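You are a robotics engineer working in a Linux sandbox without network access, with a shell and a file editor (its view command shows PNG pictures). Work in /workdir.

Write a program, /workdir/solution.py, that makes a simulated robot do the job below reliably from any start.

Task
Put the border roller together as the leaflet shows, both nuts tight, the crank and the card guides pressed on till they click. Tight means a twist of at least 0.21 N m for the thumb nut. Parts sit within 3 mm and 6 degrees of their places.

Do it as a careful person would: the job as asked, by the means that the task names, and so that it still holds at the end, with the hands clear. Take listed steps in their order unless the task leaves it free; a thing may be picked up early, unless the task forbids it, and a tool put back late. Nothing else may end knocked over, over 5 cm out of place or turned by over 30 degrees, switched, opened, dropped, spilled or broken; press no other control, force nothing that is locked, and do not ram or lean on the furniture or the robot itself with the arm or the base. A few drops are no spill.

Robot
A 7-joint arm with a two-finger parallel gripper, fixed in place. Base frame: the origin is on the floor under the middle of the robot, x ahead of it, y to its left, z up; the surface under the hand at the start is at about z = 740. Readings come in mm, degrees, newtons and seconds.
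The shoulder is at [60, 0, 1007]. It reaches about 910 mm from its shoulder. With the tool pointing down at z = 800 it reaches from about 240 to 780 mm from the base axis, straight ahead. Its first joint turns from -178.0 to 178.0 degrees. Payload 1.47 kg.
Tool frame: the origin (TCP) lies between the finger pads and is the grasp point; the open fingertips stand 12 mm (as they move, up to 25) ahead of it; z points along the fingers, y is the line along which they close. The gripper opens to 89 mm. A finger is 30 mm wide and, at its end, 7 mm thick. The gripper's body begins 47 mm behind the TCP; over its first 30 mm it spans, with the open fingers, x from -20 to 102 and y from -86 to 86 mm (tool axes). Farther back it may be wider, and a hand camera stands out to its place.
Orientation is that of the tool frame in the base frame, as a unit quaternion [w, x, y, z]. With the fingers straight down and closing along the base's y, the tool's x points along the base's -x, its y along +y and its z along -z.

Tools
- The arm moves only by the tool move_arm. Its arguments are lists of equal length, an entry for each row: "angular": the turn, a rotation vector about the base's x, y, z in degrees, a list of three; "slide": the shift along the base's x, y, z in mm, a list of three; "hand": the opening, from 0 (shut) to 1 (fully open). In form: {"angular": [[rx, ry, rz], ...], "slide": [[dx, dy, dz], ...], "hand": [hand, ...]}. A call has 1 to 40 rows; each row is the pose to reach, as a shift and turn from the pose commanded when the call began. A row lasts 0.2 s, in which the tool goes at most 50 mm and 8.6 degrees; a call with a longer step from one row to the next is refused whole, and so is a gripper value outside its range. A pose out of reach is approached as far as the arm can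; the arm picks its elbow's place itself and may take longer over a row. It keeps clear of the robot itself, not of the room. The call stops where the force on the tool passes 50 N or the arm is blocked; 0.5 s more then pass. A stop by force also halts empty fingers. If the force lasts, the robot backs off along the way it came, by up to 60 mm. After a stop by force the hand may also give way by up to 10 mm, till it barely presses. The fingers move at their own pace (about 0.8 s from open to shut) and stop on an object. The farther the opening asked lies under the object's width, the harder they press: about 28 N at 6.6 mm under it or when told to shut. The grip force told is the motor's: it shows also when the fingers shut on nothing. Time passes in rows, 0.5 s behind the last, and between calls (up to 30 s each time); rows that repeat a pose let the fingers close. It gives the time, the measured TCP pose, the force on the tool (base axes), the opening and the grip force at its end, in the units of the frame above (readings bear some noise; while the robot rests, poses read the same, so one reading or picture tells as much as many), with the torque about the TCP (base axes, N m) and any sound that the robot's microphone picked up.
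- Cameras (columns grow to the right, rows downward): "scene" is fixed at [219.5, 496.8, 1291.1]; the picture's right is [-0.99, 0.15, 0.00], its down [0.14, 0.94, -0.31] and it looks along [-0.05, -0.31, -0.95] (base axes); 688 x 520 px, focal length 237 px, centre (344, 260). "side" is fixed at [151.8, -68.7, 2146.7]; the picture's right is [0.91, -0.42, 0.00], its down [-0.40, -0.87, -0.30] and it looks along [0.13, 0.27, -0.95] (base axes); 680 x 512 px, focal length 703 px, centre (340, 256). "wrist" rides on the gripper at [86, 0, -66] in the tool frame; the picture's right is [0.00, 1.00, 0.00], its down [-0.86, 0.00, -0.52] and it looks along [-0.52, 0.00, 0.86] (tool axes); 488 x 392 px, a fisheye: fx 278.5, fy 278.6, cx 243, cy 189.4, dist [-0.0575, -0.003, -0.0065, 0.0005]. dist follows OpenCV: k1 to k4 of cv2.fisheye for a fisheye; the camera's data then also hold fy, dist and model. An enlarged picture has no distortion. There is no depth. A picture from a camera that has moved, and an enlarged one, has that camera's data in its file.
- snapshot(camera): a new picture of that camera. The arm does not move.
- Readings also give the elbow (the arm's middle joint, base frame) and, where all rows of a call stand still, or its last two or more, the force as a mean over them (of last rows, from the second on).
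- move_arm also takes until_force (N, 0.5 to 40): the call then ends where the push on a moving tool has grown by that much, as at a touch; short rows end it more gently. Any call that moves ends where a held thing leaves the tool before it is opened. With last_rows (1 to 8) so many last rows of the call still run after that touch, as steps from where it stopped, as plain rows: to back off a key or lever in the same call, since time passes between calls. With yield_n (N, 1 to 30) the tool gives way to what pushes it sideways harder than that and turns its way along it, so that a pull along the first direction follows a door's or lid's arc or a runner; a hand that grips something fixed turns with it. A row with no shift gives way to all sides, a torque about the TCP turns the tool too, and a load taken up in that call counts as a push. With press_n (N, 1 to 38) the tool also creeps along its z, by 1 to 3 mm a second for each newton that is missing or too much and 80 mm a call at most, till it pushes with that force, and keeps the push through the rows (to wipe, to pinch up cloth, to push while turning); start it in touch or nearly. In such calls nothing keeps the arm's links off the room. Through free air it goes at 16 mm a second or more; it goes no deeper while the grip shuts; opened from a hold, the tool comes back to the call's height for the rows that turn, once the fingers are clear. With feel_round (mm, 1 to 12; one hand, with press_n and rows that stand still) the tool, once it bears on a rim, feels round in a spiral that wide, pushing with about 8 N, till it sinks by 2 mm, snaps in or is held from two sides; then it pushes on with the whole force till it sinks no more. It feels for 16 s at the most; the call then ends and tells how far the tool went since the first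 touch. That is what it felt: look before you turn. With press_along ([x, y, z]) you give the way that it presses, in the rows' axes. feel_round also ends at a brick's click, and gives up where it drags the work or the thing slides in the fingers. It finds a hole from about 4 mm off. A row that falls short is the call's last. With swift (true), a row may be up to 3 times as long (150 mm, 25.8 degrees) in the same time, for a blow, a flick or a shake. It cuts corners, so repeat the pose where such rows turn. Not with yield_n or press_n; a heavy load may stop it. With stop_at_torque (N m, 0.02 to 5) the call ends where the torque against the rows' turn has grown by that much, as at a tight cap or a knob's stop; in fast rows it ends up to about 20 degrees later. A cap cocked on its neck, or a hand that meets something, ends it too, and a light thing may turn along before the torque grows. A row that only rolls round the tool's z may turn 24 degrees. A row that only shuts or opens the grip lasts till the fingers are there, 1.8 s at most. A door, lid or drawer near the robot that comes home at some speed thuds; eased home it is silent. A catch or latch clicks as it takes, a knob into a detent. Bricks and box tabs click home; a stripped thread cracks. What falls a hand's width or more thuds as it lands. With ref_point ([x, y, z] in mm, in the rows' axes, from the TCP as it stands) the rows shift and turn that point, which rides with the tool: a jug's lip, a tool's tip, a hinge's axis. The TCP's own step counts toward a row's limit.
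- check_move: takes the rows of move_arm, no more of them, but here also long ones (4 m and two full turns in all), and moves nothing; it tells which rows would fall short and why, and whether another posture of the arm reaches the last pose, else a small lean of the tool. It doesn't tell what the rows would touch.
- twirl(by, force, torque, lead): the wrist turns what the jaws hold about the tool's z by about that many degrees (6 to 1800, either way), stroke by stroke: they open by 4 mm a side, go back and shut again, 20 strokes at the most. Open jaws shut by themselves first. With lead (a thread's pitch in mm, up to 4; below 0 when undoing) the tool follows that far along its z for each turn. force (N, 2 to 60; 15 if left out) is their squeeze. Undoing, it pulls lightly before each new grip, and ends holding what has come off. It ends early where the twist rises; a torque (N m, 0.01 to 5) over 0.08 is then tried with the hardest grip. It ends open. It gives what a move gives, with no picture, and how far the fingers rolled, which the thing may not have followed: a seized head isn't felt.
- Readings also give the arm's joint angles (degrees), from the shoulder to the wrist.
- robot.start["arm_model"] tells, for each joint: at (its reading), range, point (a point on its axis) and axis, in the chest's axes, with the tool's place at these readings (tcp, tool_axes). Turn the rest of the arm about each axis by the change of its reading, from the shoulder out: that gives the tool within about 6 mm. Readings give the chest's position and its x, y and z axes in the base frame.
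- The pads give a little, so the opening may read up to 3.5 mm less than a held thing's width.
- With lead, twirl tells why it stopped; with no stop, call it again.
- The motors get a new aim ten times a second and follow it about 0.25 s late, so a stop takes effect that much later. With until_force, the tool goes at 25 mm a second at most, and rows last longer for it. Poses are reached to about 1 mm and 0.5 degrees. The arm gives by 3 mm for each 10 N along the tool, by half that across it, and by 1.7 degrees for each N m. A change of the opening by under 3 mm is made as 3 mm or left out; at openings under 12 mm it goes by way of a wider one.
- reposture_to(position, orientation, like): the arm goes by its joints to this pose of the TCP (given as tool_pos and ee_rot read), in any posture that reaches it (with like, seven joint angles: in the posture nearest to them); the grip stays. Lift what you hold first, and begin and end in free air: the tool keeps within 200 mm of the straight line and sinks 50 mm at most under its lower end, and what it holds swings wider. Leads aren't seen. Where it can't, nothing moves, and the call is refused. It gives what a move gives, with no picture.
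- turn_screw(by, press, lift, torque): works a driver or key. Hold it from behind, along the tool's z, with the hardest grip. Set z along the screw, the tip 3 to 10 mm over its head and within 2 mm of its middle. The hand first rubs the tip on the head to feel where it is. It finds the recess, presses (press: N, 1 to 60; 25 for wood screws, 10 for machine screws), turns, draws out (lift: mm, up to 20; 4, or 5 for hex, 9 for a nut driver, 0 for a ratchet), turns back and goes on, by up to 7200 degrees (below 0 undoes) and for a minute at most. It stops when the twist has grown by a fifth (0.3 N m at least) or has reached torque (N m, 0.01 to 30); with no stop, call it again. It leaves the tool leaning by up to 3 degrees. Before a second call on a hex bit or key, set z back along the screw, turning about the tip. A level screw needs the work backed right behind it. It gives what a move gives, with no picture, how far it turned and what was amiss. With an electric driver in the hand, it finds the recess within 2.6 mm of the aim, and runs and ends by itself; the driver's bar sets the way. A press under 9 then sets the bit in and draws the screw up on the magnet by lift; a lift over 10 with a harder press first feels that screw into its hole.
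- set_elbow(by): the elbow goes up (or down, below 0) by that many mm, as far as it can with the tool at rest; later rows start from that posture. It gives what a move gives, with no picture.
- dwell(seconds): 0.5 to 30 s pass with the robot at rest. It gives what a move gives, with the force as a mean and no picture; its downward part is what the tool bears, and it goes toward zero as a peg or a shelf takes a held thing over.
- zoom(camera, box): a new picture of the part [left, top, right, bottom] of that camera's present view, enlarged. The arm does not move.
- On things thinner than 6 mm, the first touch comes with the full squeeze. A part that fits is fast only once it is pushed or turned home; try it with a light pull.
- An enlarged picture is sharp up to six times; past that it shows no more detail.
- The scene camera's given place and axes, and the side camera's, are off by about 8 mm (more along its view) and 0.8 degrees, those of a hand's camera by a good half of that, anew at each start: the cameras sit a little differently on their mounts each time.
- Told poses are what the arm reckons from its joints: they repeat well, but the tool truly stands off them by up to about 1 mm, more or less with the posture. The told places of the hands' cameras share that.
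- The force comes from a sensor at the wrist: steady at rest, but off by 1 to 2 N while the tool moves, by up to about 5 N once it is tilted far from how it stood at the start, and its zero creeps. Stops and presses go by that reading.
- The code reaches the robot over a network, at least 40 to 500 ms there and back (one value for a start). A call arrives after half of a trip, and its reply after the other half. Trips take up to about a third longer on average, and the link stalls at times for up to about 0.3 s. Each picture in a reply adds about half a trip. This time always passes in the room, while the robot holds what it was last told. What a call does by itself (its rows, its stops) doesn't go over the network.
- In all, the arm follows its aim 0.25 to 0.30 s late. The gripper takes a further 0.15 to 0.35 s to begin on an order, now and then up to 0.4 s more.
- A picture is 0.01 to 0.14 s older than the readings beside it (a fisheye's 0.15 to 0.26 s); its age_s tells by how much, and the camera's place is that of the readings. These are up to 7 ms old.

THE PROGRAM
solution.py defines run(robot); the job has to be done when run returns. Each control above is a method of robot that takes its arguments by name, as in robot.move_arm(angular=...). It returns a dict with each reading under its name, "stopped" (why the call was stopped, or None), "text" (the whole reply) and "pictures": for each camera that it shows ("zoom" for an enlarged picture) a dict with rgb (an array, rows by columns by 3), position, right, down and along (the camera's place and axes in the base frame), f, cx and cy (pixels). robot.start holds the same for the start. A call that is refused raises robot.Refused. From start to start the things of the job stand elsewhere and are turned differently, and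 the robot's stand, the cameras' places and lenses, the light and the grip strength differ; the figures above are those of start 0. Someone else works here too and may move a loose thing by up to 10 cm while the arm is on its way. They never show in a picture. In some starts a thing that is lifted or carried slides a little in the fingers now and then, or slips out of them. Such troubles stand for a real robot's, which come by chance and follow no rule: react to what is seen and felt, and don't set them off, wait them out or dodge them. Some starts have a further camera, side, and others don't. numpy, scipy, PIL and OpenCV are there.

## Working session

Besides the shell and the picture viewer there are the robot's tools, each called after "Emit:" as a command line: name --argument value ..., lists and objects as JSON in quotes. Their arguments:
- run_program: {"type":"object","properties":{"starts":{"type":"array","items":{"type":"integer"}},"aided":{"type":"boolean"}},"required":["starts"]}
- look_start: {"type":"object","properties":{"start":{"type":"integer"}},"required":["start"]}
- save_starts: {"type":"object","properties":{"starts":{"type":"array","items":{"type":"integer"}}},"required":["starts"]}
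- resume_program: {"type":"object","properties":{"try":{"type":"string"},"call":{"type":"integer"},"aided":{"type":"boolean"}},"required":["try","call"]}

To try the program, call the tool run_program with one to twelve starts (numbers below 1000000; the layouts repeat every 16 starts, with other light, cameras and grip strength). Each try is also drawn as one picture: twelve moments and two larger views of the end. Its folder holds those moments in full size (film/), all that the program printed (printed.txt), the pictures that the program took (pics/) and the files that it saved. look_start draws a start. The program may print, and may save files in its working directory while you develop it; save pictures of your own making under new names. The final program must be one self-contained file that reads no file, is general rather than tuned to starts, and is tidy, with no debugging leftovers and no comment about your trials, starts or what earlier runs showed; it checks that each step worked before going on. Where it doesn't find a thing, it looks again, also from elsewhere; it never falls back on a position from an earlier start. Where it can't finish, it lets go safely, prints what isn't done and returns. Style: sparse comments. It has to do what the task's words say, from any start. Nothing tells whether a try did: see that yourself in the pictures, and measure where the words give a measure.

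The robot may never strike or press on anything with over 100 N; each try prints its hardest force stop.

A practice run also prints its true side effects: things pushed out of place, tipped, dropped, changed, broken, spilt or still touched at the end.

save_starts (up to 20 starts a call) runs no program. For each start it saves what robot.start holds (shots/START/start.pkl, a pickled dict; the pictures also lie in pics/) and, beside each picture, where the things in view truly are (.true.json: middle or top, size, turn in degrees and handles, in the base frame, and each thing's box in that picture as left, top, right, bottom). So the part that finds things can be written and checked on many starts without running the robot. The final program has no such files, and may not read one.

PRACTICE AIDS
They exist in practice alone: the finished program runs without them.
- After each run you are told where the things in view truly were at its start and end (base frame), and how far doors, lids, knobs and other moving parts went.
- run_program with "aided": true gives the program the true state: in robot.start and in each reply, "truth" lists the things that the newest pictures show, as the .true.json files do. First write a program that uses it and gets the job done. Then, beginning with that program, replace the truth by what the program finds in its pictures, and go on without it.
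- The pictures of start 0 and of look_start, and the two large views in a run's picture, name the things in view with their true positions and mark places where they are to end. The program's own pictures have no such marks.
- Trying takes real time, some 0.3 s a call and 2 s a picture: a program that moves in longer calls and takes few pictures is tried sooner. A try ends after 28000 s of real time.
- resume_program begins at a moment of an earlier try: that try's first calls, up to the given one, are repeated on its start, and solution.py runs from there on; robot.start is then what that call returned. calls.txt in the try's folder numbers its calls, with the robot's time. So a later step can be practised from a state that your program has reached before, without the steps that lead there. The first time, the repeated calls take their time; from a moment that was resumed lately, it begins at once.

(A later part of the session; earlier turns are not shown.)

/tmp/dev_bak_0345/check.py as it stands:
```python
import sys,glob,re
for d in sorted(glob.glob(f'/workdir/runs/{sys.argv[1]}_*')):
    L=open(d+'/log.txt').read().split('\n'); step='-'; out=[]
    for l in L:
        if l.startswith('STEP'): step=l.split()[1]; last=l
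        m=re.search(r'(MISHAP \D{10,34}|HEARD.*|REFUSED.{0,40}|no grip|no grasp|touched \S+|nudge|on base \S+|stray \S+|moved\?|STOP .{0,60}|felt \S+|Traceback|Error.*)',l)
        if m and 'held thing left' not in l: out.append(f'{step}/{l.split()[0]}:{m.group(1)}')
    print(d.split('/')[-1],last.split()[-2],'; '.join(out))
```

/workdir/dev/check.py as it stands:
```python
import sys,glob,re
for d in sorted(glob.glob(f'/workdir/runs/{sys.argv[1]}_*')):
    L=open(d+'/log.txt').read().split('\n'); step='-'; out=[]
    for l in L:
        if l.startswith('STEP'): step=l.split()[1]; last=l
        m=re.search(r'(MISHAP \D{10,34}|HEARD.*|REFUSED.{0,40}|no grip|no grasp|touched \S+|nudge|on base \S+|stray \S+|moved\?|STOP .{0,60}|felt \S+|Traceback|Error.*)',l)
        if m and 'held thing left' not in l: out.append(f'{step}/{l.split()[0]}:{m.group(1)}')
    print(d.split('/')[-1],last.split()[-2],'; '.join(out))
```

```bash
cd /workdir/dev && ls -la && wc -l p[1-8]_*.py && OMP_NUM_THREADS=1 python3 check.py 034
```

```text
total 284
drwxr-xr-x 3 agent agent  4096 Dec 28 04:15 .
drwxr-xr-x 7 agent agent  4096 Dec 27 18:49 ..
-rw-r--r-- 1 agent agent   278 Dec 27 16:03 H0.pkl
drwxr-xr-x 2 agent agent  4096 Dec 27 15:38 __pycache__
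-rw-r--r-- 1 agent agent  2783 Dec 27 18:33 bench.py
-rw-r--r-- 1 agent agent  3858 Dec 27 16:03 bundle.py
-rw-r--r-- 1 agent agent   546 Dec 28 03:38 check.py
-rw-r--r-- 1 agent agent  3626 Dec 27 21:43 dbg.py
-rw-r--r-- 1 agent agent  2418 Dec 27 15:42 dims.py
-rw-r--r-- 1 agent agent   266 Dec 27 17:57 ed.py
-rwxr-xr-x 1 agent agent   266 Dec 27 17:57 go.sh
-rw-r--r-- 1 agent agent  1906 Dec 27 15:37 lib0.py
-rwxr-xr-x 1 agent agent   204 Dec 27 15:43 mk.sh
-rw-r--r-- 1 agent agent   725 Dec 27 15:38 mont.py
-rw-r--r-- 1 agent agent   723 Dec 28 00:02 native.py
-rw-r--r-- 1 agent agent  1745 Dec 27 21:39 off.py
-rw-r--r-- 1 agent agent  7813 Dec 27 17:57 old_p8.txt
-rw-r--r-- 1 agent agent  6424 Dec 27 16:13 old_vis.py
-rw-r--r-- 1 agent agent  8371 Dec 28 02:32 p1_geom.py
-rw-r--r-- 1 agent agent 12182 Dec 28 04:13 p2_parts.py
-rw-r--r-- 1 agent agent 11378 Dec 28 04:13 p3_vis.py
-rw-r--r-- 1 agent agent 14029 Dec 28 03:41 p4_find.py
-rw-r--r-- 1 agent agent  8985 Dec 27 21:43 p5_arm.py
-rw-r--r-- 1 agent agent 15218 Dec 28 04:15 p6_bench.py
-rw-r--r-- 1 agent agent 24877 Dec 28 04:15 p7_hand.py
-rw-r--r-- 1 agent agent 15095 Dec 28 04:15 p8_job.py
-rw-r--r-- 1 agent agent  2427 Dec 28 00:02 plan.py
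-rw-r--r-- 1 agent agent   736 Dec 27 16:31 t_1.py
-rw-r--r-- 1 agent agent  1205 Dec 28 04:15 t_2.py
-rw-r--r-- 1 agent agent   777 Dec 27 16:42 t_3.py
-rw-r--r-- 1 agent agent  3554 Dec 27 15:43 t_collect.py
-rw-r--r-- 1 agent agent  2325 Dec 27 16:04 t_grip.py
-rw-r--r-- 1 agent agent  1680 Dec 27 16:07 t_survey.py
-rw-r--r-- 1 agent agent 41054 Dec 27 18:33 truth.pkl
-rw-r--r-- 1 agent agent  1168 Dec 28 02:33 tum.py
-rw-r--r-- 1 agent agent  3044 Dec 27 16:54 tune.py
   222 p1_geom.py
   220 p2_parts.py
   222 p3_vis.py
   240 p4_find.py
   197 p5_arm.py
   285 p6_bench.py
   435 p7_hand.py
   328 p8_job.py
  2149 total
034_start124 537 0/74:felt 5.77; 4/188:felt -0.66; 8/361:felt 0.69; 11/446:felt -0.21; 13/498:felt -0.59
034_start126 713 5/209:nudge; 5/228:nudge; 5/247:nudge; 5/265:touched 1.43; 8/427:HEARD thud; 8/427:MISHAP the part slipped out of the finger; 8/450:HEARD thud; 8/450:MISHAP the part slipped out of the finger; 10/565:felt -0.09; 13/675:felt -0.38
034_start132 669 1/87:MISHAP the part slipped out of the finger; 3/211:felt 0.93; 6/295:HEARD thud; 6/295:MISHAP the part slipped out of the finger; 12/531:HEARD thud; 12/531:MISHAP the part slipped out of the finger; 15/706:HEARD thud; 15/706:MISHAP the part slipped out of the finger; 15/724:on base 0.87
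034_start133 535 
034_start134 528 7/334:felt 0.01; 10/410:felt -0.34
034_start135 520 1/77:moved?; 10/397:felt -0.69
034_start136 544 3/139:felt 0.58; 10/366:felt -0.72; 11/387:felt -1.24; 14/481:moved?
034_start137 518 10/413:felt -0.91; 15/528:moved?
034_start138 596 8/389:felt 0.31
034_start139 719 1/91:MISHAP the part slipped out of the finger; 6/358:MISHAP the card guide did not click ; 6/387:on base 0.92; 7/441:felt 1.55; 11/550:HEARD thud; 11/550:MISHAP the part slipped out of the finger; 11/570:MISHAP the part slipped out of the finger; 11/623:felt -0.08; 13/682:felt -1.77; 14/712:felt -1.12
034_start141 607 3/175:felt 4.86; 3/182:felt 4.69; 3/189:felt 0.77; 10/469:felt -1.65; 13/538:moved?
034_start142 590 5/197:nudge
```

```bash
cd /workdir/dev && cat p1_geom.py p2_parts.py
```

```text
"""Assembles the border roller.

Every part is a small 3-D model that is matched to the hand camera's pictures: on the table, in the
fingers and in its place. Lengths are in mm, angles in degrees, poses are 4 x 4 matrices.
"""
from dataclasses import dataclass
from functools import cached_property, lru_cache
from itertools import islice, product

import cv2
import numpy as np
from scipy.ndimage import uniform_filter
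from scipy.optimize import least_squares
from scipy.spatial import ConvexHull
from scipy.spatial.transform import Rotation

X, Y, Z = np.eye(3)


# ---------------------------------------------------------------- poses

def unit(v):
    return v / np.maximum(np.linalg.norm(v, axis=-1, keepdims=True), 1e-12)


def rot(axis, degrees):
    return Rotation.from_rotvec(np.asarray(axis, float) * degrees, degrees=True).as_matrix()


def rotvec(R):
    return Rotation.from_matrix(R).as_rotvec(degrees=True)


def pose(p=(0, 0, 0), R=None):
    T = np.eye(4)
    T[:3, 3] = p
    if R is not None:
        T[:3, :3] = R
    return T


def turn(axis, degrees):
    return pose(R=rot(axis, degrees))


def inv(T):
    return pose(-T[:3, :3].T @ T[:3, 3], T[:3, :3].T)


def apply(T, points):
    return np.asarray(points, float) @ T[:3, :3].T + T[:3, 3]


def step(d):
    """The pose of a small shift (mm) and turn (degrees)."""
    return pose(d[:3], rot(d[3:], 1))


def offset(A, B):
    """Shift and turn from pose A to pose B, in A's axes."""
    D = inv(A) @ B
    return np.r_[D[:3, 3], rotvec(D[:3, :3])]


def heading(v):
    return float(np.degrees(np.arctan2(v[1], v[0])))


def wrap(a):
    return (a + 180) % 360 - 180


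def angle(a, b):
    return float(np.degrees(np.arccos(np.clip(unit(a) @ unit(b), -1, 1))))


def reach(A, B):
    return float(np.linalg.norm(A[:3, 3] - B[:3, 3]))


def apart(A, B):
    return reach(A, B), float(np.linalg.norm(offset(A, B)[3:]))


def shifted(T, by):
    return pose(T[:3, 3] + by, T[:3, :3])


def between(A, B, t):
    return pose(A[:3, 3] + t * (B[:3, 3] - A[:3, 3]), rot(rotvec(B[:3, :3] @ A[:3, :3].T), t) @ A[:3, :3])


def swing(a, b):
    """The least rotation that takes direction a to direction b."""
    axis = np.cross(a, b)
    if np.linalg.norm(axis) < 1e-6:
        axis = np.cross(a, Y if abs(a[1]) < 0.9 else X)
    return rot(unit(axis), angle(a, b))


def about(point, R):
    return pose(point - R @ point, R)


# ---------------------------------------------------------------- shapes

def rect(w, d, z, at=(0, 0), corner=0.0):
    if not corner:
        return np.array([[at[0] + i * w / 2, at[1] + j * d / 2, z] for i, j in ((1, 1), (-1, 1), (-1, -1), (1, -1))])
    centres = rect(w - 2 * corner, d - 2 * corner, z, at)
    return np.array([c + corner * rot(Z, 90 * k + a)[:, 0] for k, c in enumerate(centres) for a in range(0, 91, 18)])


def ring(r, z, at=(0, 0), n=32):
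    a = np.arange(n) * 2 * np.pi / n
    return np.c_[at[0] + r * np.cos(a), at[1] + r * np.sin(a), np.full(n, float(z))]


def box(w, d, z0, z1, at=(0, 0), corner=0.0, bevel=0.0):
    loops = [rect(w, d, z0, at, corner), rect(w, d, z1 - bevel, at, corner)]
    if bevel:
        loops.append(rect(w - 2 * bevel, d - 2 * bevel, z1, at, corner and corner - bevel))
    return np.vstack(loops)


def lathe(profile, at=(0, 0)):
    return np.vstack([ring(r, z, at) for r, z in profile])


def rod(r, z0, z1, at=(0, 0), bevels=(0, 0)):
    lo, hi = bevels
    return lathe([(r - lo, z0)] * bool(lo) + [(r, z0 + lo), (r, z1 - hi)] + [(r - hi, z1)] * bool(hi), at)


def along_x(points):
    return points[:, [2, 0, 1]]


class Shape:
    """Convex solids, and closed lines (with their face's normal) that are drawn on them."""

    def __init__(self, solids, lines=(), creased=False):
        self.solids, self.lines, self.planes, edges, start = list(solids), list(lines), [], [], 0
        for points in solids:
            hull = ConvexHull(points)
            normals = hull.equations[:, :3]
            self.planes.append(np.unique(hull.equations.round(5), axis=0))
            for i, (corners, neighbours) in enumerate(zip(hull.simplices, hull.neighbors)):
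                for k, j in enumerate(neighbours):
                    if j > i and normals[i] @ normals[j] < 0.9999:
                        edges.append((*(np.delete(corners, k) + start), *normals[i], *normals[j], 0))
            start += len(points)
        for points, normal in lines:
            n = len(points)
            edges += [(start + i, start + (i + 1) % n, *normal, *normal, 1) for i in range(n)]
            start += n
        self.vertices = np.vstack(list(solids) + [points for points, _ in lines])
        edges = np.array(edges)
        self.ends, self.left, self.right = edges[:, :2].astype(int), edges[:, 2:5], edges[:, 5:8]
        self.drawn = edges[:, 8] > 0
        self.sharp = (np.einsum('ij,ij->i', self.left, self.right) < 0.5) & creased
        self.balls = [(s.mean(0), np.linalg.norm(s - s.mean(0), axis=1).max()) for s in solids]
        self.low, self.high = self.vertices.min(0), self.vertices.max(0)
        self.middle = (self.low + self.high) / 2
        self.radius = np.linalg.norm(self.vertices - self.middle, axis=1).max()

    @cached_property
    def skin(self):
        """The corners, and points all over the surface about 3 mm apart (more on large things)."""
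        pitch, points = max(3.0, self.radius / 36), list(self.solids)
        for solid in self.solids:
            for corners in solid[ConvexHull(solid).simplices]:
                n = int(np.ptp(corners, axis=0).max() * 1.5 / pitch) + 2
                a, b = np.triu_indices(n)
                points.append(np.c_[a, b - a, n - 1 - b] @ corners / (n - 1))
        points = np.vstack(points)
        return points[np.unique((points / pitch).round(), axis=0, return_index=True)[1]]

    @cached_property
    def seams(self):
        """For 16 stretches of each edge, whether two solids meet flush there, so that nothing shows."""
        def inside(p):
            return np.any([(p @ planes[:, :3].T + planes[:, 3]).max(-1) < 0 for planes in self.planes], axis=0)

        points = np.linspace(*self.vertices[self.ends.T], 33, axis=1)[:, 1::2]
        left, right = 0.3 * self.left[:, None], 0.3 * self.right[:, None]
        covered = inside(points + left - right) | inside(points - left + right)
        return covered & ~inside(points + left + right) & ~self.drawn[:, None]

    def hides(self, eye, points, slack=0.3):
        """Which points lie behind this shape, seen from the eye (all in its own axes)."""
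        hidden, rays = np.zeros(len(points), bool), unit(points - eye)
        for planes, (centre, radius) in zip(self.planes, self.balls):
            near = np.flatnonzero(((centre - eye) ** 2).sum() - (rays @ (centre - eye)) ** 2 < radius ** 2)
            gap = planes[:, :3] @ eye + planes[:, 3] + slack
            rate = (points[near] - eye) @ planes[:, :3].T
            t = -gap / np.where(np.abs(rate) < 1e-9, 1e-9, rate)
            hidden[near] |= np.where(rate < 0, t, 0).max(1) < np.where(rate >= 0, t, 1).min(1).clip(max=1)
        return hidden

    def touches(self, points, margin):
        points = points[((points > self.low - margin) & (points < self.high + margin)).all(1)]
        for planes, (centre, radius) in zip(self.planes, self.balls):
            near = points[((points - centre) ** 2).sum(1) < (radius + margin) ** 2]
            if ((near @ planes[:, :3].T + planes[:, 3]).max(1) < margin).any():
                return True
        return False

    def outline(self, eye, spacing):
        """Evenly spread places on the edges that show from the eye: (edge, fraction along it)."""
        a, b = self.vertices[self.ends[:, 0]], self.vertices[self.ends[:, 1]]
        view = unit(eye - a)
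        left, right = np.einsum('ij,ij->i', view, self.left), np.einsum('ij,ij->i', view, self.right)
        inner = (np.minimum(left, right) > 0.12) & (self.drawn | self.sharp)
        edges = np.flatnonzero((left * right < 0) | inner)
        length = np.linalg.norm(np.cross(b - a, view), axis=1)[edges]
        total = np.cumsum(length)
        s = np.arange(spacing / 2, total[-1], spacing)
        k = np.searchsorted(total, s)
        edges, t = edges[k], 1 - (total[k] - s) / length[k]
        real = ~self.seams[edges, (t * 16).astype(int).clip(0, 15)]
        return edges[real], t[real]
# ---------------------------------------------------------------- the kit

SIDES = (-1, 1)
POST_X, POST_Y, POST_TOP = 55.0, 17.0, 105.0
DECK, BLOCK, NOTCH, PAD, BRIDGE, TABLE, SLOT = 18.0, 26.5, 15.0, 8.0, 12.0, 40.0, 7.0
MAT, CRADLE = 6.0, 7.5
LYING = (6, 6, 1.5, 2, 2, 8)


def finger_reach(width):
    """How far the fingertips stand ahead of the TCP."""
    return np.sqrt(55 ** 2 - (width / 2 - 8.9) ** 2) - 29.8


@lru_cache(None)
def hand_shape(width, whole):
    tip, solids = finger_reach(width), []
    for side in SIDES:
        for half, corners in (
                (15, [(0, 0), (7, 0), (7, 17), (0, 17)]),
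                (15, [(0, 16), (13, 16), (14, 37), (0, 37)]),
                (18, [(2, 36), (15, 36), (46, 62), (52, 80), (36, 90), (-2, 72)])):
            solids.append(np.array([[x, side * (width / 2 + out), tip - back]
                                    for out, back in corners for x in (-half, half)]))
    if not whole:
        return Shape(solids + [box(70, 130, -120, -42)])
    solids += [np.vstack([rect(46, 100, -49), rect(58, 106, -85), rect(78, 96, -150)]),
               box(84, 112, -250, -150, corner=38), box(26, 46, -144, -83, (-45, 0)), box(36, 32, -96, -48, (87, 0)),
               np.vstack([rect(24, 14, -75, (84, 0)), rect(24, 14, -132, (38, 0))])]
    return Shape(solids)


def hand(width, whole=True):
    """The gripper at an opening: whole, or only what can hide things from its camera."""
    return hand_shape(round(width), whole)


def grip_pose(point, closing, approach, width, depth, aside=0.0):
    """The tool pose that has `point` at `depth` behind the fingertips and `aside` of the pads' middle."""
    R = np.column_stack([np.cross(closing, approach), closing, approach])
    return pose(np.asarray(point, float) - R @ [aside, 0, finger_reach(width) - depth], R)


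def patch(*ranges):
    return np.array(list(product(*(np.linspace(a, b, int((b - a) / 1.5) + 1) for a, b in ranges))))


class Kind:
    """A kind of part.

    rests: the directions that can point up when it lies still, the one that it is taken from first.
    faces: (closing axis, width, points between the two faces) for any grip that only moves it.
    grips: (point, closing axis, approach, width, depth) for the grips that it is mounted with.
    topple: how far short of a better rest it may be let go, as it then tips over by itself.
    """

    def __init__(self, name, shape, colour, rests, faces=(), grips=(), mirror=True, spin=None, coloured=None, topple=0):
        self.name, self.shape, self.colour, self.faces, self.spin, self.topple = name, shape, colour, faces, spin, topple
        self.coloured = shape if coloured is None else Shape([shape.solids[coloured]])
        self.twins = [np.eye(4), turn(Z, 180)] if mirror else [np.eye(4)]
        normals = -ConvexHull(np.vstack(shape.solids)).equations[:, :3]
        ups = [up if spin is not None else normals[(normals @ up).argmax()] for up in rests]
        self.rests = [swing(up, Z) for up in ups]
        self.grips = [(grip_pose(point, side * closing, approach, width, depth), width)
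                      for point, closing, approach, width, depth in grips for side in SIDES]

    def lookalikes(self):
        """Sets of moves that lead to poses whose outline is easily taken for the true one's."""
        if self.spin is None or not self.spin[0]:
            return []
        return [[pose(shift * Y, rot(Z, yaw)) for shift, yaw in product((0, -3, 3), (0, -4, 4))],
                [pose(shift * X) for shift in (0, -7, 7)]]

    def tidy(self, T):
        """The same placing, with a round part spun so that its y axis lies level."""
        if self.spin is None or abs(T[2, :3] @ self.spin) > 0.9:
            return T
        up = T[2, :3] - self.spin * (T[2, :3] @ self.spin)
        wanted = Z if self.spin[0] else X
        return T @ turn(self.spin, np.degrees(np.arctan2(np.cross(wanted, up) @ self.spin, wanted @ up)))

    def variants(self, T):
        T = self.tidy(T)
        if self.spin is not None and abs(T[2, :3] @ self.spin) > 0.9:
            return [T @ turn(self.spin, a) for a in range(0, 360, 20)]
        return [T @ S for S in self.twins]

    def rest_of(self, T):
        """The nearest rest, the twin of the pose that is nearest to it, and the tilt from it."""
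        tilt, rest, k = min((angle((self.tidy(T) @ S)[2, :3], R[2]), i, k)
                            for i, R in enumerate(self.rests) for k, S in enumerate(self.twins))
        return rest, self.tidy(T) @ self.twins[k], tilt

    def better_rests(self, rest):
        """The rests, a quarter turn from this one, that come before it."""
        return [i for i in range(rest) if angle(self.rests[i][2], self.rests[rest][2]) < 120]

    def release(self, now, rest):
        """How the part is held when it is let go on its way from one rest to another."""
        return self.rests[rest] @ rot(unit(np.cross(self.rests[now][2], self.rests[rest][2])), self.topple)

    @lru_cache(None)
    def passing_grips(self, up, floor, then):
        """Grips that clear the floor both as the part lies and as it is laid down: (cost, grip, width).

        `up` and `then` point up at these two times, in the part's axes; `floor` is the floor's place along `up`.
        """
        ups, options = np.array([up, then]), []
        floors = np.array([floor, (self.shape.vertices @ ups[1]).min()])
        for rank, (closing, width, points) in enumerate(self.faces):
            if abs(ups[0] @ closing) > 0.45 or (abs(ups[1] @ closing) > 0.2 and up != then):
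                continue
            down = -unit(ups[0] - closing * (ups[0] @ closing))
            for side, lean, zone in product(SIDES, range(-65, 66, 5), (range(-6, 7, 2), (-14, -12), (12, 14))):
                approach = rot(closing, lean) @ down
                R = np.column_stack([np.cross(side * closing, approach), side * closing, approach])
                tilts = np.degrees(np.arctan2(ups @ R[:, 0], -ups @ approach))
                if tilts.min() < -33 or tilts.max() > 66:
                    continue
                depth, aside = np.array(list(product(range(-2, 13), zone))).T
                tips = points.mean(0) + depth[:, None] * approach - aside[:, None] * R[:, 0]
                local = (points - tips[:, None]) @ R
                worth = np.mean((np.abs(local[..., 0]) < 14.5) & (local[..., 2] < -0.5), axis=1) - np.abs(aside) / 200
                worth *= (tips @ ups.T - 15 * np.abs(ups @ R[:, 0]) - floors).min(1) > 1.2
                k = len(worth) - 1 - worth[::-1].argmax()
                grip = grip_pose(points.mean(0), side * closing, approach, width, depth[k], aside[k])
                if worth[k] > 0.2 and not self.shape.touches(apply(grip, hand(width + 2).skin), 0):
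                    cost = np.abs(tilts).sum() / 25 + max(0, -tilts.min() - 20) / 8 + 3 * max(0, 0.7 - worth[k])
                    options.append((cost + abs(aside[k]) / 20 + 2 * min(rank, 3) * (self in (GUIDES, CRANK)), grip, width))
        return options

    def lying(self, R, place):
        """The pose, turned by R, with the part's middle over a place on a surface."""
        middle = R @ self.shape.middle
        return pose(np.asarray(place) - [middle[0], middle[1], (self.shape.vertices @ R[2]).min()], R)

    def middle(self, T):
        return apply(T, self.shape.middle)

    def bottom(self, T):
        return apply(T, self.shape.vertices)[:, 2].min()

    def miss(self, T, goal):
        """The distance and angle between two poses, symmetry aside."""
        if self.spin is None:
            return min(((reach(T, goal), apart(T @ S, goal)[1]) for S in self.twins), key=lambda m: m[1])
        return reach(T, goal), min(angle((T @ S)[:3, :3] @ self.spin, goal[:3, :3] @ self.spin) for S in self.twins)


def holes(radius, z, places):
    return [(ring(radius, z, at), Z) for at in places]


def table_kind(name, colour, lines):
    solids = [box(86, 44, TABLE - 5.1, TABLE)] + [box(5, 36.2, 0, TABLE - 5.1, (i * 36, 0)) for i in SIDES]
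    faces = [(Y, 44, patch((-20, 20), (0, 0), (34.5, 40))), (X, 77, patch((0, 0), (-18, 18), (0, 30)))]
    faces += [(Y, 36, patch((i * 36 - 2.5, i * 36 + 2.5), (0, 0), (0, 30))) for i in SIDES]
    faces += [(Z, 40, patch((i * 36 - 2.5, i * 36 + 2.5), (-18, 18), (20, 20))) for i in SIDES]
    return Kind(name, Shape(solids, lines, creased=True), colour, [Z, X + 0.13 * Z, Y + 0.11 * Z, -Z], faces,
                [((0, 0, TABLE), Y, -Z, 44, 9)])


def roller_kind(name, colour, long):
    solids = [rod(13, -46, 46, bevels=(0.8, 0.8)), rod(5, -64, 64, bevels=(0.5, 0.5))] + [rod(3.9, 64, 81, bevels=(0, 1.2))] * long
    return Kind(name, Shape([along_x(s) for s in solids]), colour, [Z], [(Y, 26, patch((-25, 25), (0, 0), (0, 0)))],
                [((0, 0, 0), Y, -Z, 26, 7)], mirror=not long, spin=X, coloured=0)


POSTS = [(0, j * POST_Y) for j in SIDES]
CORNERS = [(i * POST_X, j * POST_Y) for i in SIDES for j in SIDES]
GUIDE_HOLES = [(i * 24, 0) for i in SIDES]

BASE = Kind('base', Shape(
    [box(140, 176, 0.6, DECK, corner=4.4, bevel=0.5)]
    + [rod(3.9, DECK, POST_TOP if x * y > 0 else 89.4, (x, y), (0, 1.2)) for x, y in CORNERS],
    [(rect(6.2, 37.3, DECK, (i * 36, j * 54)), Z) for i in SIDES for j in SIDES]
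    + [(rect(120.4, 5.2, DECK + 0.2, (0, -82.6)), Z)]), 'purple lilac', [Z], mirror=False, coloured=0)
BLOCKS = Kind('bearing block', Shape(
    [box(16.2, 50.2, 0, NOTCH)] + [box(16.2, 19.7, NOTCH, 25, (0, j * 15.25)) for j in SIDES],
    holes(4.5, 25, POSTS)), 'yellow brass', [Z, X, Y, -Z],
    [(Y, 50, patch((-8, 8), (0, 0), (0, 26))), (X, 16, patch((0, 0), (-25, 25), (0, 26))),
     (Z, 26, patch((-8, 8), (-25, 25), (13, 13)))],
    [((0, 0, BLOCK), Y, -Z, 50, 8.5)])
PADS = Kind('pressure pad', Shape([box(16, 50, 0, PAD, bevel=1)], holes(4.4, PAD - 1, POSTS)), 'red', [Z, X],
            [(Y, 50, patch((-8, 8), (0, 0), (0, 7))), (X, 16, patch((0, 0), (-25, 25), (0, 7)))],
            [((0, 0, PAD), Y, -Z, 50, 6.5)], topple=40)
TOP = Kind('top bridge', Shape([box(130, 50, 0, BRIDGE, corner=4.3, bevel=1.1)], holes(4.5, BRIDGE - 1.1, CORNERS)),
           'purple lilac', [Z], [(Y, 50, patch((-25, 25), (0, 0), (0, 11)))], [((0, 0, BRIDGE), Y, -Z, 50, 9.5)])
FEED = table_kind('feed table', 'white chalk ivory', holes(3.2, TABLE, GUIDE_HOLES))
EXIT = table_kind('exit table', 'teal aqua', [])
PLAIN = roller_kind('plain roller', 'black soot', False)
DOTTED = roller_kind('dotted roller', 'dotted', True)
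NUTS = Kind('thumb nut', Shape([rod(8.5, 0, 8.3), rod(15.25, 8.3, 18.3, bevels=(1.4, 1.4))], holes(4.75, 18.3, [(0, 0)])),
            'black knob', [Z, X, -Z], [(Y, 30, patch((0, 0), (0, 0), (9, 17)))], [((0, 0, 18), Y, -Z, 30, 10)],
            mirror=False, spin=Z)
GUIDES = Kind('card guide', Shape([rod(6.92, 0, 15.9, bevels=(0.5, 0.5)), rod(2.9, -5.7, 0, bevels=(1, 0))]), 'yellow', [X, -Z],
              [(Y, 14, patch((0, 0), (0, 0), (0.7, 15.3))), (Z, 22, patch((-3, 3), (-3, 3), (5.1, 5.1)))],
              mirror=False, spin=Z, topple=30)
GUIDES.grips = [(grip_pose((-5.5, 0, 10.5), -Y, rot(Y, -65) @ -X, 14, 0, -15), 14)]
CRANK = Kind('crank', Shape(
    [along_x(s) for s in (rod(9, 0, 16), np.vstack([rod(9, 16, 23), rod(8.9, 16, 23, (40, 0))]),
                          rod(8.9, 23, 55, (40, 0), (0, 2)))], [(along_x(ring(4.3, 0)), -X)]),
    'purple lilac', [Z, -Z],
    [(Y, 58, patch((10, 32), (20, 20), (0, 0))), (Y, 18, patch((28, 52), (40, 40), (0, 0))),
     (X, 23, patch((11.5, 11.5), (-6, 6), (-6, 6))), (X, 39, patch((35.5, 35.5), (34, 46), (-6, 6)))]
    + [(rot(X, a) @ Y, 18, patch((28, 52), (40, 40), (0, 0))) for a in range(30, 180, 30)],
    [((26, 20, 0), Y, side * Z, 58, 6.5) for side in SIDES], mirror=False, coloured=2)

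KIT = {BLOCKS: 4, PADS: 2, TOP: 1, FEED: 1, EXIT: 1, PLAIN: 1, DOTTED: 1, NUTS: 2, GUIDES: 2, CRANK: 1}
LEAFLET = Shape([np.array([[i * 222, y, z] for i in SIDES for y, z in ((-4, 0), (148, 265), (203, 0))])])


class Thing:
    def __init__(self, kind, T, merit=0.0):
        self.kind, self.T, self.merit = kind, T, merit
        self.sure, self.felt = True, -np.inf

    @property
    def middle(self):
        return self.kind.middle(self.T)
```

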